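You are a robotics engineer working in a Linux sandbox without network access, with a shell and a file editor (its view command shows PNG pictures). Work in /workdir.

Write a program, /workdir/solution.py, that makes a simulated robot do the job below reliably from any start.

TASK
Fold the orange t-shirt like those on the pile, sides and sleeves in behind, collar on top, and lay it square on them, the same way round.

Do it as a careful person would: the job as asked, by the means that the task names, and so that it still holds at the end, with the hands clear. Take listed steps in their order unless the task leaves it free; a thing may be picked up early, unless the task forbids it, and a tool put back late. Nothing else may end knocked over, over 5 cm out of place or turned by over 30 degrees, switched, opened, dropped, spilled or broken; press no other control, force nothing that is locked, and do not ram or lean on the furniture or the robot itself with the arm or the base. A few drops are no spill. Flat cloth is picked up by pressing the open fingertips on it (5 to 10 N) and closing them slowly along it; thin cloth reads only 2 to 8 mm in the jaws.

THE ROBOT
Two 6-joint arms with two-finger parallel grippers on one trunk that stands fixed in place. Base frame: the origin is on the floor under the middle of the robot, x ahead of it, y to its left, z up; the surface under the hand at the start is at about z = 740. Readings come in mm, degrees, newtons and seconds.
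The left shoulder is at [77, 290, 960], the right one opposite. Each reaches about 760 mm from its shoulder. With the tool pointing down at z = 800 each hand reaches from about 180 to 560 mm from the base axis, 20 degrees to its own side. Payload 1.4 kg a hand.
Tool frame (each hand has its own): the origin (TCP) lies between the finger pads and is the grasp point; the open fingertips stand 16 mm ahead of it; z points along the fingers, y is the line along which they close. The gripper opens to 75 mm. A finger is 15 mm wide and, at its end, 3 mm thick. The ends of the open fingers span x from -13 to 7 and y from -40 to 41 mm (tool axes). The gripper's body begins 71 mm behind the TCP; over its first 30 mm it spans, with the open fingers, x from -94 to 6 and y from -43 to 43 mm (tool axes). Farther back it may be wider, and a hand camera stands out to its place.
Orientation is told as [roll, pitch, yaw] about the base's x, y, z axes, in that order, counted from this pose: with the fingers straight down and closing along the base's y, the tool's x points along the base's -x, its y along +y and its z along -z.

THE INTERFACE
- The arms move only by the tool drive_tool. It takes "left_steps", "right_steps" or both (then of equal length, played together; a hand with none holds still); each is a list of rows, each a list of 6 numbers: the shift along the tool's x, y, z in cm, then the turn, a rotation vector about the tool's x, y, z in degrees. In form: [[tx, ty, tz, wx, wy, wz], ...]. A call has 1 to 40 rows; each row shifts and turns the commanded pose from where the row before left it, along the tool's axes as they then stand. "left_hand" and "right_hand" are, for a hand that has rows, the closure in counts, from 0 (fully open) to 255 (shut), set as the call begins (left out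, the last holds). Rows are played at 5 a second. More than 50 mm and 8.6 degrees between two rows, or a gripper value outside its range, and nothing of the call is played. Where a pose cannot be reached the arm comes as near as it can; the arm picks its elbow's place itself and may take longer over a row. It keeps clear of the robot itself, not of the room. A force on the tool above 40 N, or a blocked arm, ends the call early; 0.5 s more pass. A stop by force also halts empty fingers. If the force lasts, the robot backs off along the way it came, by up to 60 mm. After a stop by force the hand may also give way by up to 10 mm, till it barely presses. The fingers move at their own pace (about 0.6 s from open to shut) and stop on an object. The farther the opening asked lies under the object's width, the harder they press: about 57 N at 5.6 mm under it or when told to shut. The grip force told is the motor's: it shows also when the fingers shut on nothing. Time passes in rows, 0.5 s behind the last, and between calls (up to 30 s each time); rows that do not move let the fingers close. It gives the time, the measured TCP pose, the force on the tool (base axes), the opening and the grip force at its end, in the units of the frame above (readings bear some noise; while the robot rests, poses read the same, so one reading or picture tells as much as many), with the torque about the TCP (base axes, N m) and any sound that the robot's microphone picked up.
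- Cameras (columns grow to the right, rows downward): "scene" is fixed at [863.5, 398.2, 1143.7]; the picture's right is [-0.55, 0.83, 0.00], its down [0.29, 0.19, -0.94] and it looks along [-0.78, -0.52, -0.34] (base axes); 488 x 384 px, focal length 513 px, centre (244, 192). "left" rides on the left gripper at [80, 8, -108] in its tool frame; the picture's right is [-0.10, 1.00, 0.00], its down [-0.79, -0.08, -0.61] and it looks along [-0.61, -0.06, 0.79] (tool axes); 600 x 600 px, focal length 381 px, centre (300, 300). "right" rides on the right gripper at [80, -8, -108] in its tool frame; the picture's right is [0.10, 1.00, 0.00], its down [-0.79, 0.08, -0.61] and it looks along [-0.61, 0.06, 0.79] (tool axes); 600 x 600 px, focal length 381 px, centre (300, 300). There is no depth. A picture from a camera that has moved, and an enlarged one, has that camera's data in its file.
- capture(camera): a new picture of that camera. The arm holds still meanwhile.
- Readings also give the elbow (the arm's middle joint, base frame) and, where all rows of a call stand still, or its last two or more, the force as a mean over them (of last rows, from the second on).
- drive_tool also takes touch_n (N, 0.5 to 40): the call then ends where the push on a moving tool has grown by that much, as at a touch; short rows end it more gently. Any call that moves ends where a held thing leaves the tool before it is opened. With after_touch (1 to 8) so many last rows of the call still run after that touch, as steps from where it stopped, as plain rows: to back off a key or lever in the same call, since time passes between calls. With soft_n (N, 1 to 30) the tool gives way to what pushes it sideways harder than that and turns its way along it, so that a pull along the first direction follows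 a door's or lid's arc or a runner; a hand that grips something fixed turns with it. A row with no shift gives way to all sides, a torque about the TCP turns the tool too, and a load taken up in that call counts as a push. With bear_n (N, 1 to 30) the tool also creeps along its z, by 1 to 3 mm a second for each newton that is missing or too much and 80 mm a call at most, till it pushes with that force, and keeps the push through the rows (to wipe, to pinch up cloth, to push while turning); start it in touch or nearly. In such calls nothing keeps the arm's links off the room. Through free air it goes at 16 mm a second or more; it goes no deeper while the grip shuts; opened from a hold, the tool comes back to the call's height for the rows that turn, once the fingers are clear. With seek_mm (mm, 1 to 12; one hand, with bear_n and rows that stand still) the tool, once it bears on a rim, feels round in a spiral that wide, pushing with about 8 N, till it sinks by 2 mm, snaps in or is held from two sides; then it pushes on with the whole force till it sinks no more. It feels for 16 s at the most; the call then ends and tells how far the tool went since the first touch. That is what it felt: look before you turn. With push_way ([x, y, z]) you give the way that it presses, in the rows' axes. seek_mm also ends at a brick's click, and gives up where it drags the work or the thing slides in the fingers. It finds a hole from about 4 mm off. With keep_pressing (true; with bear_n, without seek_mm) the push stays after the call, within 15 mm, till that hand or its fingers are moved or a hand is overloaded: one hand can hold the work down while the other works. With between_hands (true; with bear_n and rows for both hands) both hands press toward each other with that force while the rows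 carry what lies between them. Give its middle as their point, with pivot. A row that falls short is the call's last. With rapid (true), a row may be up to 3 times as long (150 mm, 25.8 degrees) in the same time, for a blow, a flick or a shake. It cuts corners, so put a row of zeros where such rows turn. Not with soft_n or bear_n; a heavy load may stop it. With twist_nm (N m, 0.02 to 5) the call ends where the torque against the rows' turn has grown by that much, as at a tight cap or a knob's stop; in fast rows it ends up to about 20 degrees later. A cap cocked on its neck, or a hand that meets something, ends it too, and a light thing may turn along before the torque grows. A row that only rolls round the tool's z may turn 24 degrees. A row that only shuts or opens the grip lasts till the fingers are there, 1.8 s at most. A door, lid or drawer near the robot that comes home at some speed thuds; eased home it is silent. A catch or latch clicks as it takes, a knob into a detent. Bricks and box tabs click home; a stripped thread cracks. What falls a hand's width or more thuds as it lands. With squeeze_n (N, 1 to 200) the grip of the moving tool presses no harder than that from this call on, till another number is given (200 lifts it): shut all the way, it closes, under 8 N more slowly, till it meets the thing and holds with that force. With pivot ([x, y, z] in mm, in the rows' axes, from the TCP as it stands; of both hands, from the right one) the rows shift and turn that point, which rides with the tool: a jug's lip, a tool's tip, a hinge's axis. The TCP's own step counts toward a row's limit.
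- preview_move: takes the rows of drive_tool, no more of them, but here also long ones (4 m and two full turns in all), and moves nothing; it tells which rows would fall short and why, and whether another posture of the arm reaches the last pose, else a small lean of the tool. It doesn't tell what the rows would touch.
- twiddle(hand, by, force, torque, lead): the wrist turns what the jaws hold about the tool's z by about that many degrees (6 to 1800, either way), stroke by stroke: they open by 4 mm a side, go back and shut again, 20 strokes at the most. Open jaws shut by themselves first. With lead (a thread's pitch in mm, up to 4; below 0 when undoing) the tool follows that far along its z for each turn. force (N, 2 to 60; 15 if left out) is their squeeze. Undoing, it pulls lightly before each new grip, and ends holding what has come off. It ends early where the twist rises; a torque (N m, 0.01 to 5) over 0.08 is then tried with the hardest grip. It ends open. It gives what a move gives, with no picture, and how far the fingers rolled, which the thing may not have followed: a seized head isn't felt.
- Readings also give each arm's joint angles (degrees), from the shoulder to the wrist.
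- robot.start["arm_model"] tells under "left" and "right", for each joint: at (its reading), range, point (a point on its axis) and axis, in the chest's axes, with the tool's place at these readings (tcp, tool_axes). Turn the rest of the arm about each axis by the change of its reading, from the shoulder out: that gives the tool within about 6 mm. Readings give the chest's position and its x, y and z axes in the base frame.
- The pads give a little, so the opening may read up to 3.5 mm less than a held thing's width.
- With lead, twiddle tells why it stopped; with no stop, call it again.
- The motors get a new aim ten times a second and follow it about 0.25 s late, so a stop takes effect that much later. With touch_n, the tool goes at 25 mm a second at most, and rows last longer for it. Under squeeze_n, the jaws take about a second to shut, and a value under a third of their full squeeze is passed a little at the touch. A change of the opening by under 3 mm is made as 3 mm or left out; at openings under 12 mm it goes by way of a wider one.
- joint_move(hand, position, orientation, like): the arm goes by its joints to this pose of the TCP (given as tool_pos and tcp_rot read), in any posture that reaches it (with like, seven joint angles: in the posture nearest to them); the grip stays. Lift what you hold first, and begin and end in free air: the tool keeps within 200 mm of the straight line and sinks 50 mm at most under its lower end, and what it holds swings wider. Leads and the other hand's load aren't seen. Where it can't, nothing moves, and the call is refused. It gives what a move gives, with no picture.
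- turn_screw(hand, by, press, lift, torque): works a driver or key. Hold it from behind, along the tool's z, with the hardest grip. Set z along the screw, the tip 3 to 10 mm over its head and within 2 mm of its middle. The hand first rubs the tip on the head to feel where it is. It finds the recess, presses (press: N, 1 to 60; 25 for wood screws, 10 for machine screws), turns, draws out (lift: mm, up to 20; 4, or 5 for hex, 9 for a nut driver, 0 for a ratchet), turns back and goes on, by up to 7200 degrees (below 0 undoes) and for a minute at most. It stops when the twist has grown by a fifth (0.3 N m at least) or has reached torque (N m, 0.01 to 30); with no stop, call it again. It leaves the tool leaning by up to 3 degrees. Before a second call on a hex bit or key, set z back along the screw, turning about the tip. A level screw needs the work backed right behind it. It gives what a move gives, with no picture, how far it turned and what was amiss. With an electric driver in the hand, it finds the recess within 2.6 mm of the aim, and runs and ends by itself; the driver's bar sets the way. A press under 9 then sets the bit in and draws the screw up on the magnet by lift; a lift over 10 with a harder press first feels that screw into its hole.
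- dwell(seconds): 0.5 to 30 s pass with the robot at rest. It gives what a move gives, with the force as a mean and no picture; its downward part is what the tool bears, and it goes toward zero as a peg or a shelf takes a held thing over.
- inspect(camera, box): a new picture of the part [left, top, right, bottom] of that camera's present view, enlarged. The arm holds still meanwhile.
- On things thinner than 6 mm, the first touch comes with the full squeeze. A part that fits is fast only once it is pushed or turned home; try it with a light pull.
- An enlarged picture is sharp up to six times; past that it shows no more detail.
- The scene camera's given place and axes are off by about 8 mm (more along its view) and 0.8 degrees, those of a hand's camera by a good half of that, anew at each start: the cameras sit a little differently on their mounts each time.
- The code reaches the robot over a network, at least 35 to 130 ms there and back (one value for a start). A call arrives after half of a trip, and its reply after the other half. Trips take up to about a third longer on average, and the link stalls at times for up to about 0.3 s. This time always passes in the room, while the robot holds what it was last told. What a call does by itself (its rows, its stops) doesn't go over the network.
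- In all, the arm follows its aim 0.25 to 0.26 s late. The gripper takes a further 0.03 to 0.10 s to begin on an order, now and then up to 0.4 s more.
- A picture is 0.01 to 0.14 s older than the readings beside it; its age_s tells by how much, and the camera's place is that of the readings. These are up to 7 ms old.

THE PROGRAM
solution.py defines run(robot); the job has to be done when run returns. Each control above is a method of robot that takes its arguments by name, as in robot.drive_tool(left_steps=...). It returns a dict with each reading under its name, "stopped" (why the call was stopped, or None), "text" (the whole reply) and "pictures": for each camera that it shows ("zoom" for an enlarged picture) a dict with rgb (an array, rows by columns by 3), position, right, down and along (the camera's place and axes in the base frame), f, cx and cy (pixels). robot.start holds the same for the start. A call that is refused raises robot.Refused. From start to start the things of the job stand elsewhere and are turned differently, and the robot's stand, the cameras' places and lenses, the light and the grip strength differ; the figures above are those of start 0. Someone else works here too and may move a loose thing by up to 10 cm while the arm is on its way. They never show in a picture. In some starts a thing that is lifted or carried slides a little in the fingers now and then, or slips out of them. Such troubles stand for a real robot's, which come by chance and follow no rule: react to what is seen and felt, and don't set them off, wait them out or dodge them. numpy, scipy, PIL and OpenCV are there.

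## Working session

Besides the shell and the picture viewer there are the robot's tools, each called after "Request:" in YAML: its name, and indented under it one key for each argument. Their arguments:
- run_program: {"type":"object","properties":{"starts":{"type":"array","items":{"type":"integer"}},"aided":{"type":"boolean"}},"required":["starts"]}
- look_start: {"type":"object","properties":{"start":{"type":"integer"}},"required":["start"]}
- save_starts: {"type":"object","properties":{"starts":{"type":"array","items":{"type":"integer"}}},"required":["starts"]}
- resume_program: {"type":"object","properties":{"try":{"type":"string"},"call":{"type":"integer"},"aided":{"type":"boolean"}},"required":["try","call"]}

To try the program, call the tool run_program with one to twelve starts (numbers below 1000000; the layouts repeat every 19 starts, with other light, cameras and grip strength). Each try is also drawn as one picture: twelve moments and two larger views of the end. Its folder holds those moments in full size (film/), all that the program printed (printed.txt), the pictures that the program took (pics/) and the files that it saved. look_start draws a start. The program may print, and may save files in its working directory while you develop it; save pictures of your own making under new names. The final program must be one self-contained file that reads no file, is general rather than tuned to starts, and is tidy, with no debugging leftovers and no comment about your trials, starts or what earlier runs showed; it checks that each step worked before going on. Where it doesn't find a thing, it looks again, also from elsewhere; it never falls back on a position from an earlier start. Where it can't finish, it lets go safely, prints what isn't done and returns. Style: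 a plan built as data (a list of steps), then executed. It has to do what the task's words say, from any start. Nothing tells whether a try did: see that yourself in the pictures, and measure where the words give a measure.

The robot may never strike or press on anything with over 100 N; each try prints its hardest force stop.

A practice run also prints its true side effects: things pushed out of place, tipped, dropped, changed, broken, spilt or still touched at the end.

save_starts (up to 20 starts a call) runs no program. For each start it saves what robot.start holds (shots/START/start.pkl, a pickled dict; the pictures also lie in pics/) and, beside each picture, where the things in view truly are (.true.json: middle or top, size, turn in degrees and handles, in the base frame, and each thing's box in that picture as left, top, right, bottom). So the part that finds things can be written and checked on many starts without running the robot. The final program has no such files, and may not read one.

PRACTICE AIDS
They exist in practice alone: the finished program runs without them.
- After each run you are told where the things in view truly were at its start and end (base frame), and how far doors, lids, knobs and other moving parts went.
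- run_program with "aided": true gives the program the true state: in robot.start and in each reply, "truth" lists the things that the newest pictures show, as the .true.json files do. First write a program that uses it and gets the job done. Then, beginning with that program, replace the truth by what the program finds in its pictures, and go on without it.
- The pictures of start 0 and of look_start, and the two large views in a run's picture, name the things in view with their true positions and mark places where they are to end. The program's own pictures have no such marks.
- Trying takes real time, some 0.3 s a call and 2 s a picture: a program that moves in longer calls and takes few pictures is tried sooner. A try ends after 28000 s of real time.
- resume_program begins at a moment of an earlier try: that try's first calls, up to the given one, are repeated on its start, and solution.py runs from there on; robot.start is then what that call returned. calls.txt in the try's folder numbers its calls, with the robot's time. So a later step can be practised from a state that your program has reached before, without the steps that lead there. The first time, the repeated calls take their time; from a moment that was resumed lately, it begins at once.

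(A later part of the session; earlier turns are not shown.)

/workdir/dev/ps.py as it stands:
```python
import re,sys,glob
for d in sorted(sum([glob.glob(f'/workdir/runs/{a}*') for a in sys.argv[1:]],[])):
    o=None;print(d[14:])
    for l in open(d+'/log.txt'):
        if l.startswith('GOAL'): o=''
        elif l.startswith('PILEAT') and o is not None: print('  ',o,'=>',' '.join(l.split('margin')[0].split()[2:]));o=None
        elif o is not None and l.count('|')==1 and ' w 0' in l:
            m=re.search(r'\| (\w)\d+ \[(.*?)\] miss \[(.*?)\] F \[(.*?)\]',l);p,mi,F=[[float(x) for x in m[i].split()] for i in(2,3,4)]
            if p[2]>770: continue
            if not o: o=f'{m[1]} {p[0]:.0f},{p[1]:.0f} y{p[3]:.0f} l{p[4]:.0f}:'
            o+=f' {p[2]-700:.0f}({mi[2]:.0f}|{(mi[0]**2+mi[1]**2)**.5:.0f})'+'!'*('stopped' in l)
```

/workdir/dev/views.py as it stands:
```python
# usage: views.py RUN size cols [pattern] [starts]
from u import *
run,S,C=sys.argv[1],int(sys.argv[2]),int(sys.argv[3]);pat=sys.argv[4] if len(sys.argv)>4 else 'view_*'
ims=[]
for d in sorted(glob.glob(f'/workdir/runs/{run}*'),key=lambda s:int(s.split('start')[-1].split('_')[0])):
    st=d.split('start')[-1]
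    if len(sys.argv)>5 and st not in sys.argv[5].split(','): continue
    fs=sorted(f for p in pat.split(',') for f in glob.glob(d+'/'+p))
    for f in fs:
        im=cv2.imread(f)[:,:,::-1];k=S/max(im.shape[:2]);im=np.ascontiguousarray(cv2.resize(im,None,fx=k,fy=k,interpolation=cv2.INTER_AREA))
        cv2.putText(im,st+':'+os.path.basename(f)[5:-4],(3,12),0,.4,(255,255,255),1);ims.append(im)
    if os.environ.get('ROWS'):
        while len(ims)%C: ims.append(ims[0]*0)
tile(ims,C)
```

```bash
cd /workdir; cat src/rig.py; cat src/look.py
```

```text
# ---------------------------------------------------------------- moving

class Trouble(Exception):
    """A step did not work out; the plan decides how to go on."""


ROW_TIME, ROW_TURN, TRAVEL_SPEED = 0.2, 7.4, 210.0
FRICTION_LAG = np.array([0.17, 0.55, 0.35, 0.25, 0.35, 0.35])
ARMS_GAP, LEAST_ARMS_GAP, TRUNK_GAP, FLOOR_GAP = 62.0, 50.0, 42.0, 9.0
ATTITUDES = grid(np.arange(-180, 180, 15), [-62, -45, -30, -15, 0, 8, 16, 24, 31, 38, 44, 55, 67, 80, 95, 110], [0])
FAR_ATTITUDES = grid([-45, -30, -18, -8, 0, 8, 18, 30, 45], [62, 75, 86, 96, 106], np.arange(-88, 89, 22))
ROLLED_ATTITUDES = grid(np.arange(-180, 180, 15), [-62, -45, 55, 67, 80, 95], [-48, -24, 24, 48])
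PINCH_TILT = 44.0                             # lets two hands pinch a hand's width apart
BULKY = np.r_[4:15, 18, 19]                   # the balls from the forearm on, without the fingers


def through(points, pieces=12):
    """A finely drawn polyline through the given points."""
    points = np.asarray(points, float)
    ticks = np.linspace(0, len(points) - 1, (len(points) - 1) * pieces + 1)
    return np.column_stack([np.interp(ticks, np.arange(len(points)), column) for column in points.T])


def rows_of(tracks, speed):
    """Resamples finely drawn joint tracks into rows that all hands play together."""
    span = 0.0
    for hand, track in tracks.items():
        place, axes = pose_of(hand, track, TCP)
        turned = norm(turn_of(axes[:-1].transpose(0, 2, 1) @ axes[1:]))
        span = np.maximum(span, np.maximum(norm(np.diff(place, axis=0)) / (speed * ROW_TIME), turned / ROW_TURN))
    clock = np.r_[0.0, np.cumsum(span + 1e-6)]
    ticks = np.linspace(0, clock[-1], math.ceil(clock[-1]) + 1)[1:]
    return {hand: np.column_stack([np.interp(ticks, clock, q) for q in track.T]) for hand, track in tracks.items()}


def twists_of(hand, choices, tilt):
    """How far each attitude twists the ridge of cloth in the jaws, with the hand one way round and the other."""
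    if not tilt:
        return [np.abs(wrap(choices[:, 0] + flip)) for flip in (0, 180)]
    level, rise = way(tilt - PINCH_TILT)
    wanted = np.array([-SIDE[hand] * level, 0.0, rise]) @ attitude(*choices.T)[..., ::2]
    return [np.degrees(np.arccos(np.clip(wanted @ way(angle), -1, 1))) for angle in (180 - PINCH_TILT, PINCH_TILT - 14)]


def has_room(hand, joints, floor):
    """Whether the arm keeps clear of the trunk and of what lies below it."""
    spheres = balls(hand, joints)[..., BULKY, :]
    return ((spheres[..., 2] - BALL_RADII[BULKY] - floor(spheres)).min(-1) > FLOOR_GAP) & (trunk_gap(hand, joints) > TRUNK_GAP)


class Postures:
    """The ways in which a hand can reach a waypoint, with their costs for the hand one way round and the other.

    A waypoint is x, y, z, the heading of the ridge of cloth in the jaws, how much that matters, and the fingers'
    wanted tilt along the ridge toward the other hand (0 leaves it free).
    """

    def __init__(self, hand, waypoint, floor):
        ridge, care, tilt = waypoint[3:]
        far = FAR_ATTITUDES[(FAR_ATTITUDES[:, 2] == 0) | (tilt > 0)] + [outward(hand, waypoint) - ridge, 0, 0]
        choices = [ATTITUDES] + [far] * int(distance(hand, waypoint) > 600)
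        if tilt > PINCH_TILT:
            choices.append(ROLLED_ATTITUDES[np.min(twists_of(hand, ROLLED_ATTITUDES, tilt), 0) < 20])
        choices = np.vstack(choices)
        joints = joints_for(hand, waypoint[:3], attitude(*(choices + [ridge, 0, 0]).T))
        fits = np.flatnonzero(slack(joints) > 4.0)
        fits = fits[has_room(hand, joints[fits], floor)]
        if not len(fits):
            raise Trouble(f"the {hand} hand cannot reach {np.round(waypoint[:3])}")
        self.joints = joints[fits]
        self.spheres = balls(hand, self.joints)[:, 2:].astype(np.float32)
        strain = 0.1 * (choices[fits, 1] / 45) ** 2 + np.abs(choices[fits, 2]) / 200 + 0.5 / slack(self.joints)
        self.costs = [strain + care * ((twist / 45) ** 2 + 2000 * (twist > 100)) for twist in twists_of(hand, choices[fits], tilt)]

    def gaps(self, other):
        apart = cdist(self.spheres.reshape(-1, 3), other.spheres.transpose(1, 0, 2).reshape(-1, 3))
        apart = (apart.reshape(self.spheres.shape[:2] + (-1,)) - WIDE_RADII[2:, None]).min(1)
        return (apart.reshape(len(apart), -1, len(other.joints)) - WIDE_RADII[2:, None]).min(1)

    def steps_from(self, other):
        return (cdist(self.joints, other.joints, "sqeuclidean") / 45 ** 2).astype(np.float32)


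def plan_tracks(paths, floor, start=None):
    """The cheapest joint tracks along the hands' waypoints that keep the arms apart, and their cost."""
    options = [[Postures(hand, waypoint, floor) for waypoint in path] for hand, path in paths.items()]
    for hand, line in zip(paths if start else (), options):
        line[0].costs = [cost + (norm(line[0].joints - start[hand]) / 20) ** 2 for cost in line[0].costs]
    gaps = [both[0].gaps(both[1]) if len(both) == 2 else ARMS_GAP for both in zip(*options)]
    crowding = [np.maximum(0, ARMS_GAP - gap) ** 2 / 12 + np.float32(100) * (gap < LEAST_ARMS_GAP) for gap in gaps]
    steps = [[line[k].steps_from(line[k - 1]) for k in range(1, len(line))] for line in options]
    best = None
    for flips in np.ndindex((2,) * len(paths)):
        totals = []
        for k, both in enumerate(zip(*options)):
            total = totals[-1] if k else 0.0
            if k and len(both) == 1:
                total = (steps[0][k - 1] + total).min(1)
            elif k:
                rows, columns = (np.argsort(total.min(axis))[:40] for axis in (1, 0))
                total = (steps[0][k - 1][:, rows, None] + total[np.ix_(rows, columns)]).min(1)
                total = (total[:, :, None] + steps[1][k - 1].T[columns]).min(1)
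            totals.append(total + crowding[k] + sum(np.ix_(*(one.costs[flip] for one, flip in zip(both, flips)))))
        if best is None or totals[-1].min() < best[-1].min():
            best = totals
    if best[-1].min() > 100:
        raise Trouble("the hands would wring the cloth or meet each other")
    picks = []
    for k in reversed(range(len(best))):
        onward = sum(np.ix_(*(line[k][pick] for line, pick in zip(steps, picks[0])))) if picks else 0.0
        picks.insert(0, np.unravel_index((best[k] + onward).argmin(), best[k].shape))
    tracks = {hand: np.array([one.joints[pick[i]] for one, pick in zip(options[i], picks)]) for i, hand in enumerate(paths)}
    if len(tracks) == 2 and arms_gap({hand: through(track, 3) for hand, track in tracks.items()}).min() < LEAST_ARMS_GAP:
        raise Trouble("the arms would be in each other's way")
    return tracks, best[-1].min()


class Rig:
    """The robot, moved in calibrated coordinates."""

    def __init__(self, robot):
        self.robot, self.reply = robot, robot.start
        self.calibration = Calibration()
        self.order, self.aim, self.trend, self.adrift = {}, {}, {}, set()
        self.take_readings_as_orders(HANDS)

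    @property
    def table_z(self):
        return self.calibration.table_z

    def read_pose(self, hand):
        axes = Rotation.from_euler("xyz", self.reply[hand + "_tcp_rot"], degrees=True).as_matrix() @ DOWN
        return np.array(self.reply[hand + "_tool_pos"], float), axes

    def read_joints(self, hand):
        return joints_for(hand, *self.read_pose(hand), TCP)

    def corrected(self, hand, joints):
        return joints + self.calibration.joint_error(hand, joints)

    def joints(self, hand):
        """The true joint angles that the hand was last sent to."""
        return self.corrected(hand, self.aim[hand])

    def held(self, hands):
        return {hand: self.joints(hand) for hand in hands}

    def tip(self, hand):
        return pose_of(hand, self.corrected(hand, self.read_joints(hand)))[0]

    def width(self, hand):
        return self.reply[hand + "_gripper_width"]

    def force(self, hand):
        return np.array(self.reply.get(hand + "_mean force", self.reply[hand + "_ft_force"]), float)

    def take_readings_as_orders(self, hands):
        for hand in hands:
            self.order[hand], self.aim[hand], self.trend[hand] = self.read_pose(hand), self.read_joints(hand), np.zeros(6)

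    def step_to(self, hand, joints):
        """The row that takes the hand's order to true joint angles, ahead of friction."""
        error = self.calibration.joint_error
        aim = joints - error(hand, joints - error(hand, joints))
        self.trend[hand], self.aim[hand] = np.clip(self.trend[hand] + aim - self.aim[hand], -1, 1), aim
        place, axes = self.order[hand]
        goal = pose_of(hand, np.clip(aim + FRICTION_LAG * self.trend[hand], LOW, HIGH), TCP)
        shift, turned = axes.T @ (goal[0] - place), turn_of(axes.T @ goal[1])
        share = 1 / max(1, norm(shift) / 49.8, norm(turned) / 8.55)
        self.order[hand] = place + axes @ shift * share, axes @ turn(turned * share)
        return (np.r_[shift / 10, turned] * share).tolist()

    def drive(self, steps, opening=None):
        """Plays rows; False if one of them fell short."""
        options = {}
        for hand, rows in steps.items():
            options[hand + "_steps"] = rows
            if opening is not None:
                options[hand + "_hand"] = int(round(255 * (1 - opening / FULL_OPENING)))
        try:
            self.reply = self.robot.drive_tool(**options)
            fault = self.reply["stopped"]
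        except self.robot.Refused as refusal:
            fault = str(refusal)
        short = any("out of reach" in key for key in self.reply)
        if fault or short:
            self.adrift.update(steps)
            self.take_readings_as_orders([hand for hand, rows in steps.items() if fault or np.any(rows)])
        if fault:
            raise Trouble(f"a move was cut short: {fault}")
        return not short

    def anchor(self):
        """After a move was cut short only a whole pose makes the hand's order certain again, since rows tell changes."""
        for hand in sorted(self.adrift):
            place, axes = self.order[hand]
            angles = Rotation.from_matrix(axes @ DOWN).as_euler("xyz", degrees=True)
            with contextlib.suppress(self.robot.Refused):
                self.reply = self.robot.joint_move(hand=hand, position=place.tolist(), orientation=angles.tolist(),
                                                   like=list(self.reply[hand + "_joint angles"]))
                self.adrift.remove(hand)

    def play(self, rows, opening=None):
        """Drives the hands through rows of joint angles, going on past a row that falls a little short."""
        count, first, shortfalls = len(next(iter(rows.values()))), 0, 0
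        while first < count:
            batch = {hand: joints[first:first + 40] for hand, joints in rows.items()}
            if self.drive({hand: [self.step_to(hand, q) for q in batch[hand]] for hand in rows}, opening):
                first += 40
                continue
            shortfalls += 1
            first += 1 + sum(norm(batch[hand] - self.joints(hand)) for hand in rows).argmin()
            if shortfalls > 5:
                raise Trouble("the arms cannot follow their way")

    def follow(self, tracks, speed=TRAVEL_SPEED, opening=None):
        """Drives the hands from where they are along tracks of joint angles."""
        tracks = {hand: through(np.vstack([self.joints(hand), track]), 6) for hand, track in tracks.items()}
        self.play(rows_of(tracks, speed), opening)

    def travel(self, goals, opening=None):
        """Takes empty hands to joint angles, keeping clear of each other, the trunk and the cloth."""
        now = {hand: self.joints(hand) for hand in HANDS}
        end = {hand: goals.get(hand, now[hand]) for hand in HANDS}
        best = None
        for detours in grid(range(4), range(4)).astype(int):
            tracks, gaps = {}, []
            for hand, detour in zip(HANDS, detours):
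                middle = (now[hand] + end[hand]) / 2
                middle += ([0] * 6, [0, -12, -5, 0, 0, 0], [-18, -14, 0, 0, 0, 0], [-40, -25, 5, 0, 0, 0])[detour]
                tracks[hand] = through([now[hand], middle, end[hand]])
                low = (balls(hand, tracks[hand])[..., 2] - BALL_RADII).min(1)
                gaps += [trunk_gap(hand, tracks[hand]), 35.0 + low - min(low[0], low[-1], self.table_z + 110)]
            gaps.append(arms_gap(tracks) - 30.0)
            fault = sum(max(0.0, min(30.0, gap[0], gap[-1]) - gap.min()) for gap in gaps)
            if best is None or fault + detours.sum() < best[0]:
                best = fault + detours.sum(), tracks
            if best[0] < 1:
                break
        self.play(rows_of(best[1], TRAVEL_SPEED), opening)

    def set_fingers(self, hands, opening):
        self.drive({hand: [[0.0] * 6] for hand in hands}, opening)

    def shot_of(self, hand, picture):
        shot = Shot(hand, picture, self.read_joints(hand))
        shot.hide_balls(balls(OTHER[hand], self.read_joints(OTHER[hand])), BALL_RADII + 8)
        self.calibration.add(shot, self.width(hand) > FULL_OPENING - 1)
        return shot

    def shoot(self, hand):
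        return self.shot_of(hand, self.robot.capture(camera=hand)["pictures"][hand])


# ---------------------------------------------------------------- looking at the table

CAMERA_AXES = np.array([[0.0, -0.79, -0.61], [1.0, 0.0, 0.0], [0.0, -0.61, 0.79]])


def view_quality(hand, joints, spots):
    """How well the hand's camera would see each spot, from 0 to 1."""
    lens, axes = pose_of(hand, joints, LENS)
    rays = spots - lens[:, None]
    v = rays @ (axes @ turn([0, 0, 5.7 * SIDE[hand]]) @ CAMERA_AXES)
    x, y = v[..., 0] / np.maximum(v[..., 2], 1), v[..., 1] / np.maximum(v[..., 2], 1)
    seen = (np.abs(x) < 0.74) & (y > -0.74) & (y < -0.22 + np.maximum(np.abs(x) - 0.42, 0))
    past_trunk = trunk_distance(spots - rays * (spots[:, 2:] - 870.0) / np.minimum(rays[..., 2:], -1)) > 30
    return seen * past_trunk * unit(rays)[..., 2] ** 2


def viewpoint(rig, hand, spots, seen, other):
    """Joint angles from which the hand adds most to what is seen of the spots."""
    chance = np.random.default_rng(0)
    low, high = np.array([-100, -30, 45, 20, 35, -110]), np.array([85, 60, 120, 80, 145, 110])
    joints, now = chance.uniform(low, high, (1200, 6)), rig.joints(hand)
    for scatter in (12.0, 7.0, 4.0, 2.0):
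        quality = view_quality(hand, joints, spots)
        tip = pose_of(hand, joints)[0]
        score = (np.maximum(quality, seen) + 0.25 * quality).mean(1) - np.abs(joints - now).max(1) / 1500
        score -= np.maximum(0, rig.table_z + 200 - tip[:, 2]) / 100
        top = np.argsort(-score)[:250]
        gap = np.minimum(arms_gap({hand: joints[top], OTHER[hand]: other}), trunk_gap(hand, joints[top]))
        best = joints[top[np.argsort(np.maximum(0, 70 - gap) / 100 - score[top])[:25]]]
        joints = np.r_[best, np.clip(np.repeat(best, 20, 0) + chance.normal(0, scatter, (500, 6)), low, high)]
    return best[0]


ASIDE = np.array([-5.0, -22.0, 100.0, 78.0, 90.0, 0.0])
OVERLOOK = np.array([40.0, -15.0, 90.0, 80.0, 122.0, -110.0])


def look_at(rig, places):
    """One shot of the places from each hand."""
    spots = at_height(places, rig.table_z)
    first = min(HANDS, key=lambda hand: abs(distance(hand, spots.mean(0)) - 480))
    goals = {first: viewpoint(rig, first, spots, 0.0, ASIDE)}
    goals[OTHER[first]] = viewpoint(rig, OTHER[first], spots, view_quality(first, goals[first][None], spots), goals[first])
    rig.travel(goals, FULL_OPENING)
    rig.anchor()
    return [shot for shot in map(rig.shoot, HANDS) if shot.trusted]


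def around(centre, radius):
    offsets = grid(np.linspace(-1, 1, 9), np.linspace(-1, 1, 9))
    return np.asarray(centre)[:2] + offsets[norm(offsets) < 1.1] * radius


class TopView:
    """Shots joined into one view from straight above, leaving out what a box with the hidden corners covers."""

    def __init__(self, shots, chart, z, hidden=None):
        self.chart = chart
        self.rgb = np.zeros(chart.shape + (3,), np.uint8)
        self.table, self.cloth = np.zeros(chart.shape, bool), np.zeros(chart.shape, bool)
        best = np.zeros(chart.shape, np.float32)
        for shot in shots:
            steep = shot.steepness() * (True if hidden is None else ~shot.silhouette(hidden))
            kinds = np.dstack([*colours(shot.rgb), steep > 0]).astype(np.float32)
            rgb, steep, kinds = shot.laid_on(chart, z, shot.rgb, steep, kinds)
            inside = kinds[..., 2] > 0.99
            better = inside & (steep > best)
            self.rgb[better], best[better] = rgb[better], steep[better]
            self.cloth |= inside & (kinds[..., 0] > 0.5)
            self.table |= inside & (kinds[..., 1] > 0.5)
        self.cloth &= ~self.table
        self.seen = best > 0
        red, _, blue = cv2.split(blur(self.rgb, 0.8) + 1)
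        patch = np.ones((int(36 / chart.step),) * 2, np.uint8)
        self.ink = (self.seen & ~self.table & (red < 0.72 * cv2.morphologyEx(red, cv2.MORPH_CLOSE, patch))
                    & (blue / red > 1.3 * cv2.morphologyEx(blue / red, cv2.MORPH_OPEN, patch)))


def chart_around(centre, radius, step=1.0):
    return Chart(np.asarray(centre) - radius, np.asarray(centre) + radius, step)


def parts_of(mask, chart, least_area):
    """The connected parts of a mask with their holes filled, largest first."""
    contours = cv2.findContours(mask.astype(np.uint8), cv2.RETR_EXTERNAL, cv2.CHAIN_APPROX_NONE)[0]
    return [cv2.fillPoly(np.zeros(mask.shape, np.uint8), [contour], 1) > 0
            for contour in sorted(contours, key=cv2.contourArea, reverse=True)
            if cv2.contourArea(contour) * chart.step ** 2 > least_area]


class Table:
    """The table top, as far as it has been seen."""

    def __init__(self, shots, z):
        self.shots, self.z = list(shots), z
        self.add([])

    def add(self, shots):
        self.shots += shots
        view = TopView(self.shots, TABLE_CHART, self.z)
        parts = parts_of(cv2.morphologyEx(view.table.astype(np.uint8), cv2.MORPH_OPEN, disc(4)), TABLE_CHART, 50000)
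        if not parts:
            raise Trouble("the table is not to be seen")
        top = cv2.fillPoly(np.zeros(TABLE_CHART.shape, np.uint8), [cv2.convexHull(np.argwhere(parts[0].T))], 1)
        self.depth = (ndimage.distance_transform_edt(top) - ndimage.distance_transform_edt(1 - top)) * TABLE_CHART.step

    def inside(self, places):
        """How far the places lie inside the table's edge."""
        return TABLE_CHART.read(self.depth, places)
```

```bash
cd /workdir; python3 dev/ps.py 045; cat src/shirt.py
```

```text
045_start1103
    => [ 627.8 -145. ] 47.0
   r 495,-216 y-60 l-10: 33(-1|1) 54(-2|1) 45(-1|16) 39(6|41) => [ 638.6 -137.4] 47.0
   r 506,-209 y-39 l12: 34(-2|1) 55(-2|3) 42(2|26) 27(17|51) => [ 639.1 -137.6] 47.5
   r 497,-203 y-59 l-10: 34(-1|1) 55(-3|2) 44(0|27) 34(10|52) => [ 638.5 -137.4] 47.5
   r 498,-203 y-59 l-10: 34(-1|1) 54(-2|2) 43(1|26) 35(9|51) => [ 639.9 -137.1] 47.5
045_start1106
    => [ 630.1 -139.9] 46.0
   r 493,-209 y-60 l-10: 34(0|2) 57(-3|1) 45(1|5) 44(2|1) => [ 695. -104.2] 47.0
   r 575,-51 y69 l23: 42(-13|4) 60(-7|3) 49(-3|6) 45(1|4) => [ 755.8 -140.4] 52.0
   r 602,-201 y-17 l42: 40(-10|4) 59(-5|1) 48(-2|2) 42(4|2) => [ 764.8 -136.9] 52.0
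045_start1113
   r 72,-682 y-38 l17: 50(-14|5) 69(-4|3) 57(0|6) 59(-2|1) => [ 171.9 -506.8] -27.0
   r 107,-607 y-83 l-10: 48(-11|0) 65(-2|1) 53(2|4) 57(-2|1) => [ 211. -442.3] -15.0
   r 65,-447 y-183 l-9: 46(-8|5) 62(-1|1) 54(-1|8) 54(-1|3) => [ 250.8 -450.3] -6.5
   r 109,-453 y-188 l-9: 46(-7|5) 64(-3|3) 55(-2|7) 54(-1|3) => [ 292.8 -454.8] -2.5
   r 431,-439 y-4 l-9: 45(-10|4) 64(-4|1) 51(1|4) 53(-1|1) => [ 211.7 -455.3] -4.0
   r 284,-342 y-68 l43: 43(-5|3) 60(-2|3) 53(-3|5) 51(-1|2) => [ 172.4 -519.5] -15.5
   r 267,-423 y-74 l43: 43(-5|2) 59(-1|1) 52(-2|5) 52(-2|1) => [ 133.5 -557.6] -27.0
045_start1117
   l 669,249 y-13 l43: 42(-14|5) 52(1|1) 45(1|8) 50(-4|1) => [584.1 38.9] 51.5
   l 532,167 y40 l17: 41(-9|5) 59(-5|4) 45(0|2) 43(3|1) => [616.8 -18.9] 35.0
   l 521,63 y18 l24: 42(-11|4) 57(-4|1) 48(-3|1) 44(1|2) => [665.6 -87.1] 42.5
   r 574,-9 y62 l24: 48(-20|5) 62(-3|1) 53(-2|4) 49(2|0) => [ 711.4 -109.7] 55.0
   r 642,-238 y-47 l22: 33(-5|1) 60(-7|3) 43(3|51) 44(1|80)! => [ 717.4 -119.7] 55.0
   r 649,-248 y-48 l22: 29(-2|2) 61(-7|4) 43(2|48) 45(0|77)! => [ 711.4 -110.7] 55.0
   r 642,-238 y-47 l23: 31(-3|1) 61(-8|4) 44(1|52) 45(1|81)! => [ 712.4 -110.7] 55.0
   r 645,-240 y-47 l23: 30(-3|3) 61(-8|4) 46(0|51) 48(-2|80)! => [ 710.4 -110.7] 55.0
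045_start1119
    => [ 641.9 -132.5] 51.5
   r 555,-46 y40 l43: 41(-13|6) 59(-6|3) 43(1|5) 43(2|3) => [ 699.4 -181.2] 49.5
   r 601,-109 y65 l24: 40(-12|4) 55(-2|1) 47(-3|1) 42(3|1) => [ 712.3 -189.7] 49.5
045_start1138
    => [ 660.3 -134.3] 48.5
   r 703,-270 y-35 l19: 67(-44|11) => [ 654. -137.] 47.0
   r 696,-274 y-32 l28: 67(-43|15) => [ 656.7 -133.8] 47.5
   r 699,-272 y-32 l28: 64(-40|14) => [ 656.7 -132.8] 47.5
   r 572,-49 y67 l26: 57(-31|11) => [ 657.3 -131.3] 48.5
   r 571,-48 y67 l27: 57(-30|10) => [ 657. -131.] 47.0
   r 573,-46 y67 l27: 56(-30|11) => [ 662.3 -131.3] 48.5
   r 584,-39 y38 l44: 48(-22|8) 64(-5|3) 50(1|4) 50(1|4) => [ 713.8 -176.9] 49.5
# ---------------------------------------------------------------- the shirt as seen from above
# Places on a shirt are (down, side): mm from the collar's tips toward the hem, and to the left of its middle.

def mirrored(half):
    half = np.array(half, float)
    return np.vstack([half, half[::-1] * [1, -1]])


OUTLINE = mirrored([[11, 0], [9, 38], [0, 54], [15, 66], [48, 134], [114, 248], [187, 200], [174, 161], [424, 157]])
EYE = np.array([[101.0, 33.0], [131.0, 46.5], [131.0, 18.0]])
PRINT = [EYE, EYE * [1, -1], mirrored([[135, 0], [147, 6.5]]),
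         mirrored([[164, 14], [171, 25], [160, 35], [153, 55], [183, 38], [192, 16], [183, 9]])]
PRINT_MIDDLE, MIDDLE = np.array([150.0, 0.0]), np.array([212.0, 0.0])
SHIRT_LENGTH, BODY_SIDE = 424.0, 158.0
STRIP_SIDE, RIM_STEP, PRINT_FOUND = 88.0, 5.0, 0.62


class Frame:
    """A shirt's own axes on the table; the heading points toward its collar."""

    def __init__(self, place, angle, own=(0.0, 0.0)):
        self.angle, self.up, self.left = float(angle), way(angle), across(way(angle))
        self.axes = np.array([-self.up, self.left])
        self.origin = np.asarray(place, float)[:2] - np.asarray(own) @ self.axes

    def place(self, own):
        return self.origin + np.asarray(own, float) @ self.axes

    def own(self, places):
        return (np.asarray(places)[..., :2] - self.origin) @ self.axes.T

    def carried(self, before, after):
        """This frame, moved along with another."""
        return Frame(after.place(before.own(self.origin)), wrap(self.angle + after.angle - before.angle))


def find_print(ink, chart):
    """The frame in which the chest print matches the dark pixels best, and how well (0 to 1)."""
    def stencil(angle, step):
        patch = Chart((-75 - step / 2,) * 2, (72, 72), step)
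        frame = Frame((0, 0), angle, PRINT_MIDDLE)
        return blur(sum(patch.fill(frame.place(shape)) for shape in PRINT), 2.0 / step)

    def best_of(image, high, step, angles):
        found = []
        for angle in angles:
            mark = stencil(angle, step)
            score = 2 * cv2.matchTemplate(image, mark, cv2.TM_CCORR) / (
                cv2.matchTemplate(image ** 2, np.ones_like(mark), cv2.TM_CCORR) + (mark ** 2).sum())
            found.append((score.max(), angle, high - 72 - step * np.array(np.unravel_index(score.argmax(), score.shape))))
        return max(found, key=lambda one: one[0])

    image, high = np.pad(blur(ink, 2.0 / chart.step), 100), chart.high + 100 * chart.step
    _, angle, place = best_of(image[::3, ::3], high, 3 * chart.step, range(0, 360, 8))
    row, column = np.maximum((high - place - 82) / chart.step, 0).astype(int)
    size = int(168 / chart.step)
    score, angle, place = best_of(image[row:row + size, column:column + size], high - chart.step * np.array([row, column]),
                                  chart.step, angle + np.arange(-7, 7.1, 0.5))
    return Frame(place, wrap(angle), PRINT_MIDDLE), float(score)


def rim_of(mask, chart):
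    """Points round a mask's outer edge, evenly spaced, and the outward normal at each."""
    contour = max(cv2.findContours(mask.astype(np.uint8), cv2.RETR_EXTERNAL, cv2.CHAIN_APPROX_NONE)[0], key=len)
    line = ndimage.gaussian_filter1d(chart.place(contour[:, 0]), 3.0 / chart.step, axis=0, mode="wrap")
    length = np.r_[0.0, np.cumsum(norm(np.diff(line, axis=0)))]
    points = np.column_stack([np.interp(np.arange(0, length[-1], RIM_STEP), length, column) for column in line.T])
    return points, -across(unit(np.roll(points, -1, 0) - np.roll(points, 1, 0)))


def turned(points, angle):
    return points @ np.array([way(angle), across(way(angle))])


def fit_outline(rim, normals, guess, folded):
    """The frame near the guess in which the rim best follows the outline of a flat shirt with those sides folded."""
    chart = chart_around((0, 0), 300)
    shape = chart.fill(Frame((0, 0), 0, MIDDLE).place(OUTLINE))
    for side in folded:
        shape &= side * chart.places()[..., 1] < STRIP_SIDE
    outline, outward_normals = rim_of(shape, chart)
    tree, place, angle = cKDTree(np.c_[rim, 25 * normals]), guess.place(MIDDLE), guess.angle
    for tolerance in (16.0, 12.0, 9.0, 9.0):
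        arms = turned(outline, angle)
        gap, nearest = tree.query(np.c_[place + arms, 25 * turned(outward_normals, angle)])
        weight, normal = np.exp(-0.5 * (gap / tolerance) ** 2), normals[nearest]
        slopes = np.c_[normal, np.radians(dot(across(arms), normal))]
        change = np.linalg.solve(slopes.T * weight @ slopes + 3 * np.eye(3),
                                 slopes.T * weight @ dot(rim[nearest] - place - arms, normal))
        place, angle = place + change[:2], angle + change[2]
    return Frame(place, wrap(angle), MIDDLE)


class Cloth:
    """One patch of orange cloth in a top view."""

    def __init__(self, view, mask, folded=()):
        self.view, self.chart, self.mask = view, view.chart, mask
        self.rim, self.normals = rim_of(mask, self.chart)
        self.middle = self.chart.place(np.argwhere(mask).mean(0)[::-1])
        self.depth = cv2.distanceTransform(mask.astype(np.uint8), cv2.DIST_L2, 5) * self.chart.step
        ink = view.ink & (self.depth > 8)
        self.front_up = ink.sum() * self.chart.step ** 2 > 600
        self.print_frame, self.print_score = find_print(ink, self.chart)
        self.frame = fit_outline(self.rim, self.normals, self.print_frame, folded) if self.print_score > PRINT_FOUND else None

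    @property
    def print_offset(self):
        return self.frame.own(self.print_frame.place(PRINT_MIDDLE)) - PRINT_MIDDLE

    def unseen_rim(self):
        return self.rim[~self.chart.read(self.view.seen, self.rim + 8 * self.normals)]

    def inset(self, depth):
        """Points that lie that far inside the rim."""
        return np.vstack([rim_of(part, self.chart)[0] for part in parts_of(self.depth > depth, self.chart, 100)])

    def span(self, frame, axis, at):
        """Where the cloth begins and ends along one axis of a frame, on a line at that value of the other."""
        own = np.moveaxis(np.meshgrid(np.arange(-330.0, 520.0), at + np.arange(-8, 9, 4)), 0, -1)
        inside = self.chart.read(self.mask, frame.place(own[..., ::-1] if axis else own))
        return np.median([line[on, 0][[0, -1]] if on.any() else [np.nan] * 2 for line, on in zip(own, inside)], 0)

    def ends(self, side):
        return self.span(self.frame, 0, side)

    def edge(self, side, down):
        """How far the cloth reaches out to one side (1 or -1)."""
        return side * self.span(self.frame, 1, down)[int(side > 0)]


def patches_of(view, table):
    """Masks of the patches of cloth on the table, largest first."""
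    solid = cv2.morphologyEx(view.cloth.astype(np.uint8), cv2.MORPH_CLOSE, disc(14 / view.chart.step)) > 0
    mask = (view.cloth | solid & ~view.table) & (table.inside(view.chart.places()) > -6)
    return parts_of(cv2.morphologyEx(mask.astype(np.uint8), cv2.MORPH_OPEN, disc(2)), view.chart, 6000)


def sightings(shots, guess, z):
    """The camera's place and the print's frame at that height for each shot that shows it, from the nearest on."""
    found = []
    for shot in sorted(shots, key=lambda shot: norm(shot.position[:2] - guess)):
        view = TopView([shot], chart_around(guess, 200), z)
        near_cloth = cv2.erode(cv2.dilate(view.cloth.astype(np.uint8), disc(20)), disc(28)) > 0
        frame, score = find_print(view.ink & near_cloth, view.chart)
        if score > PRINT_FOUND:
            found.append((shot.position, frame))
    return found


def locate_print(shots, guess, z):
    """The height near z at which the lines of sight to a print meet, and its frame there (None if none is seen)."""
    found = sightings(shots, guess, z)
    for _ in range(2):
        if len(found) > 1:
            spots = np.array([frame.place(PRINT_MIDDLE) for _, frame in found])
            lenses = np.array([lens for lens, _ in found])
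            slants = (lenses[:, :2] - spots) / (lenses[:, 2:] - z)
            slants -= slants.mean(0)
            z -= (slants * spots).sum() / ((slants ** 2).sum() + 0.01)
            found = sightings(shots, guess, z)
    return z, found[0][1] if found else None


class Pile:
    """The folded shirts: a box in the frame of the top one's print."""

    def __init__(self, rig, guess, table):
        """Measures the cloth about that place, with more shots for as long as a part of its rim is out of sight."""
        self.bottom, shots, wanted = rig.table_z, [], around(guess, 190)
        for _ in range(3):
            shots += look_at(rig, wanted)
            table.add(shots[-2:])
            self.top, self.frame = locate_print(shots, guess, self.bottom + 35)
            if self.frame is None:
                raise Trouble("this cloth shows no print")
            face = self.face_in(shots, table)
            outside = face.rim + 8 * face.normals
            hidden = outside[~face.chart.read(face.view.table, outside) & (table.inside(outside) > 25)]
            if len(hidden) < 10:
                break
            wanted = around(hidden.mean(0), 110)
        self.box = np.array([np.mean([face.span(self.frame, 0, side) for side in (-50, 50)], 0),
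                             np.mean([face.span(self.frame, 1, down) for down in (60, 120, 180)], 0)])
        if not (np.abs(self.gap(face.rim)).mean() < 7 and self.size.max() < 0.62 * SHIRT_LENGTH):
            raise Trouble("this cloth is not folded")

    def face_in(self, shots, table):
        chest = self.frame.place(PRINT_MIDDLE)
        view, below = (TopView(shots, chart_around(chest, 280), z) for z in (self.top - 4, self.bottom + 8))
        view.table |= below.table
        view.cloth &= ~view.table
        for mask in patches_of(view, table):
            if view.chart.read(mask, chest):
                return Cloth(view, mask)
        raise Trouble("this print is on no cloth")

    def follow(self, shots):
        """Takes note if the shots show that the pile has been shifted."""
        for _, frame in sightings(shots, self.frame.place(PRINT_MIDDLE), self.top)[:1]:
            shift, turn_by = norm(frame.place(PRINT_MIDDLE) - self.frame.place(PRINT_MIDDLE)), abs(wrap(frame.angle - self.frame.angle))
            if shift < 130 and turn_by < 30 and (shift > 10 or turn_by > 4):
                self.frame = frame

    @property
    def middle(self):
        return self.frame.place(self.box.mean(1))

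    @property
    def size(self):
        return np.ptp(self.box, axis=1)

    def shifted(self, shift):
        other = copy.copy(self)
        other.frame = Frame(self.frame.origin + shift, self.frame.angle)
        return other

    def corners(self, margin):
        level = self.frame.place(grid(*(self.box + [-margin, margin])))
        return np.vstack([at_height(level, self.bottom), at_height(level, self.top)])

    def gap(self, places):
        """How far the places lie outside the pile."""
        out = np.abs(self.frame.own(places) - self.box.mean(1)) - self.size / 2
        return norm(np.maximum(out, 0)) + np.minimum(out.max(-1), 0)

    def floor(self, places):
        return np.where(self.gap(places) < 30, self.top, self.bottom)
```

```bash
cd /workdir/dev; ROWS=1 python3 views.py 045 170 10 'view_*slid*' 1138 1119 1117; cat t46.py; grep -a -i 'trouble\|blocked' ../*/045_start1138/printed.txt | head; ls ..
```

```text
from fake import *
for k in L:
    t,p=scene_of(k);print(k,fr(find_work_place(t,p)),place_aside(p,t).middle.round(),flush=True)
Trouble a move was cut short: stopped in row 13 (right hand): the arm was blocked (hand on something outside); the commanded pose is now the measured one
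Trouble there is no room for the fingers beside the pile
Trouble there is no room for the fingers beside the pile
Trouble there is no room for the fingers beside the pile
Trouble there is no room for the fingers beside the pile
Trouble there is no room for the fingers beside the pile
Trouble there is no room for the fingers beside the pile
dev
pics
runs
shots
solution.py
src
start0
```

View /workdir/dev/pics/a.png

```text
The path /workdir/dev/pics/a.png does not exist. Please provide a valid path.
```

View /workdir/pics/a.png

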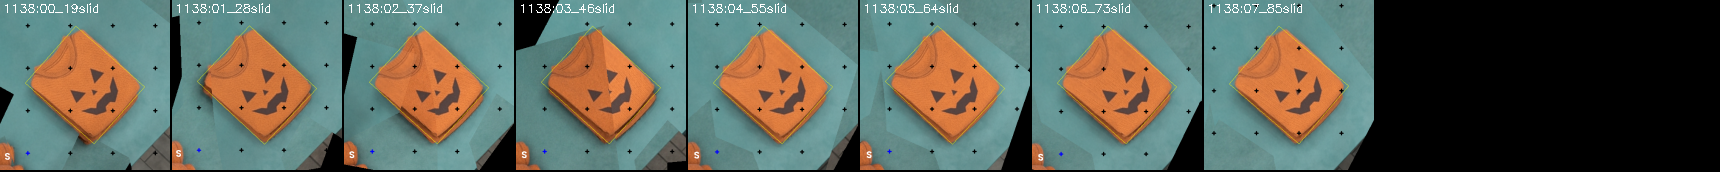

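```bash
cd /workdir; sh dev/lg.sh 045_start1138 14 50 | cut -c1-200; cat dev/lg.sh; cat dev/ps.py
```

```text
14 sim 31.8 | r9 [678 -160 806 118 -6] F [-7.7 -1.2 20.8] w 0.0
15 sim 35.5 stopped in row 13 (right hand): the arm was blocked (hand on something outside); the comma | r13 [622 -99 811 119 -13] F [1.1 -0.5 1.6] w 0.0 stops so far: 1 stopped in row 13 (right hand)
16 sim 39.0 | l14 [420 114 1224 88 -44] F [-1.4 0.2 -2.6] w 75.0 | r14 [449 -118 1189 152 -39] F [0. 0.4 -0.5] w 75.0 stops so far: 1
17 joint_move 39.9 [435.6, -115.6, 1174.1] {'hand': 'right', 'position': [434.02857496218826, -116.38528278514602, 1176.7212691642355], 'orientation': [-17.51506648431923, 37.60262010312036, 141.49058
PILEAT pushed [660.3 -134.3] 48.5 margin 13 off [-57. 55.]
TROUBLE Trouble a move was cut short: stopped in row 13 (right hand): the arm was blocked (hand on something outside); the commanded pose is now the measured one
20 sim 42.1 | l1 [422 114 1224 89 -44] F [-1.2 -0. -1.7] w 36.0 | r1 [439 -118 1193 153 -42] F [1.1 1.1 0.8] w 36.0 stops so far: 1
21 sim 43.1 | l2 [425 114 1276 89 -44] F [-1.9 0.1 -3.3] w 36.0 | r2 [439 -118 1193 153 -42] F [0.5 1. 1.2] w 36.0 stops so far: 1
GOAL [627.3 -134.3] 16
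22 sim 51.0 | l27 [132 495 1064 69 24] F [0.6 1.2 1.2] w 0.0 | r27 [675 -286 844 -36 18] F [-0.4 0.3 0. ] w 0.0 stops so far: 1
23 sim 52.6 | r4 [702 -269 778 -35 19] F [1.6 -0.4 -1.2] w 0.0 stops so far: 1
24 sim 55.0 | r9 [703 -270 767 -35 19] F [-10.1 -2.8 10.5] w 0.0 stops so far: 1
25 sim 56.8 | r6 [697 -270 779 -37 17] F [0.8 0.5 -0.6] w 0.0 stops so far: 1
26 sim 60.3 | l14 [408 158 1309 110 -55] F [-1.6 -0.3 -2.2] w 75.0 | r14 [487 -290 1183 -124 -40] F [2.7 -0.8 1.9] w 74.6 stops so far: 1
PILEAT pushed [654. -137.] 47.0 margin 18 off [-63.3 52.4]
TROUBLE Trouble there is no room for the fingers beside the pile
29 sim 62.7 | l1 [408 154 1309 110 -55] F [-0.3 0. -0.6] w 36.0 | r1 [485 -285 1182 -125 -40] F [0.7 -0.1 0.6] w 35.6 stops so far: 1
30 sim 63.5 | l1 [408 154 1309 110 -55] F [-0.3 0.2 -0.8] w 36.0 | r1 [485 -285 1182 -125 -40] F [0.7 -0.1 0.5] w 35.6 stops so far: 1
GOAL [627.3 -134.3] 16
31 sim 68.9 | l14 [130 498 1064 69 24] F [0.6 0.8 1.3] w 0.0 | r14 [663 -291 839 -34 25] F [0.4 -1. 1.2] w 0.0 stops so far: 1
32 sim 70.3 | r4 [688 -273 773 -34 24] F [-1.8 0.1 1.6] w 0.0 stops so far: 1
33 sim 72.7 | r9 [696 -274 767 -32 28] F [-3.6 -2.1 8.1] w 0.0 stops so far: 1
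34 sim 74.7 | r6 [691 -274 783 -34 25] F [-1.8 -0.1 -0.4] w 0.0 stops so far: 1
35 sim 79.2 | l19 [514 -35 1142 79 -38] F [-2.5 1. -2.8] w 74.4 | r19 [447 -319 1230 -129 -46] F [-0.8 0.2 -0.3] w 75.0 stops so far: 1
PILEAT pushed [656.7 -133.8] 47.5 margin 17 off [-60.5 55.6]
TROUBLE Trouble there is no room for the fingers beside the pile
38 sim 81.7 | l1 [515 -35 1140 79 -38] F [-2.4 1. -1.8] w 35.4 | r1 [450 -319 1229 -129 -46] F [0.3 -0.1 -0.2] w 36.0 stops so far: 1
39 sim 82.5 | l1 [515 -35 1140 79 -38] F [-1.6 0.7 -1.5] w 35.4 | r1 [450 -319 1229 -129 -46] F [0.2 -0.1 -0.4] w 36.0 stops so far: 1
GOAL [627.3 -134.3] 16
40 sim 89.1 | l19 [132 498 1062 69 24] F [1.3 0. 0.8] w 0.0 | r19 [668 -288 838 -33 25] F [-1. 0.1 0.5] w 0.0 stops so far: 1
41 sim 90.5 | r4 [691 -271 772 -33 24] F [-3.2 1.2 1.8] w 0.0 stops so far: 1
42 sim 92.9 | r9 [699 -272 764 -32 28] F [-4.3 -1.8 6.3] w 0.0 stops so far: 1
43 sim 94.7 | r6 [696 -270 785 -33 26] F [-1.5 1. 0.3] w 0.0 stops so far: 1
44 sim 101.6 | l31 [361 -65 1175 -174 -39] F [0.2 -1.2 0.4] w 75.0 | r31 [441 -361 1200 -138 -47] F [1. -0.6 1.6] w 75.0 stops so far: 1
PILEAT pushed [656.7 -132.8] 47.5 margin 18 off [-60.5 56.6]
TROUBLE Trouble there is no room for the fingers beside the pile
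47 sim 104.2 | l1 [362 -65 1174 -174 -39] F [0. 0. 0.9] w 36.0 | r1 [441 -361 1199 -138 -47] F [1.3 -0.9 0.9] w 36.0 stops so far: 1
48 sim 105.0 | l1 [362 -65 1174 -174 -39] F [0.2 -0.5 0.8] w 36.0 | r1 [441 -361 1199 -138 -47] F [0.7 0.1 0.2] w 36.0 stops so far: 1
GOAL [717.3 -189.3] 48
49 sim 111.8 | l31 [133 496 1064 69 24] F [0.6 -0.1 1.2] w 0.0 | r31 [538 -53 841 68 25] F [1.1 0. 0.6] w 0.0 stops so far: 1
50 sim 113.3 | r4 [566 -52 774 68 24] F [-1.1 -1.1 0.9] w 0.0 stops so far: 1
# usage: lg.sh RUN_startN from to  -> log between call numbers
awk -v a=$2 -v b=$3 '/^[0-9]+ real/{n=$1} n>=a-3&&n<=b&&!(/^[0-9]+ real/&&n<a)' /workdir/runs/$1/log.txt | sed 's/real [0-9]* //; s/  */ /g; s/\[ /[/g; s/miss \[[^]]*\] //g' | cut -c1-${W:-200}
import re,sys,glob
for d in sorted(sum([glob.glob(f'/workdir/runs/{a}*') for a in sys.argv[1:]],[])):
    o=None;print(d[14:])
    for l in open(d+'/log.txt'):
        if l.startswith('GOAL'): o=''
        elif l.startswith('PILEAT') and o is not None: print('  ',o,'=>',' '.join(l.split('margin')[0].split()[2:]));o=None
        elif o is not None and l.count('|')==1 and ' w 0' in l:
            m=re.search(r'\| (\w)\d+ \[(.*?)\] miss \[(.*?)\] F \[(.*?)\]',l);p,mi,F=[[float(x) for x in m[i].split()] for i in(2,3,4)]
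            if p[2]>770: continue
            if not o: o=f'{m[1]} {p[0]:.0f},{p[1]:.0f} y{p[3]:.0f} l{p[4]:.0f}:'
            o+=f' {p[2]-700:.0f}({mi[2]:.0f}|{(mi[0]**2+mi[1]**2)**.5:.0f})'+'!'*('stopped' in l)
```

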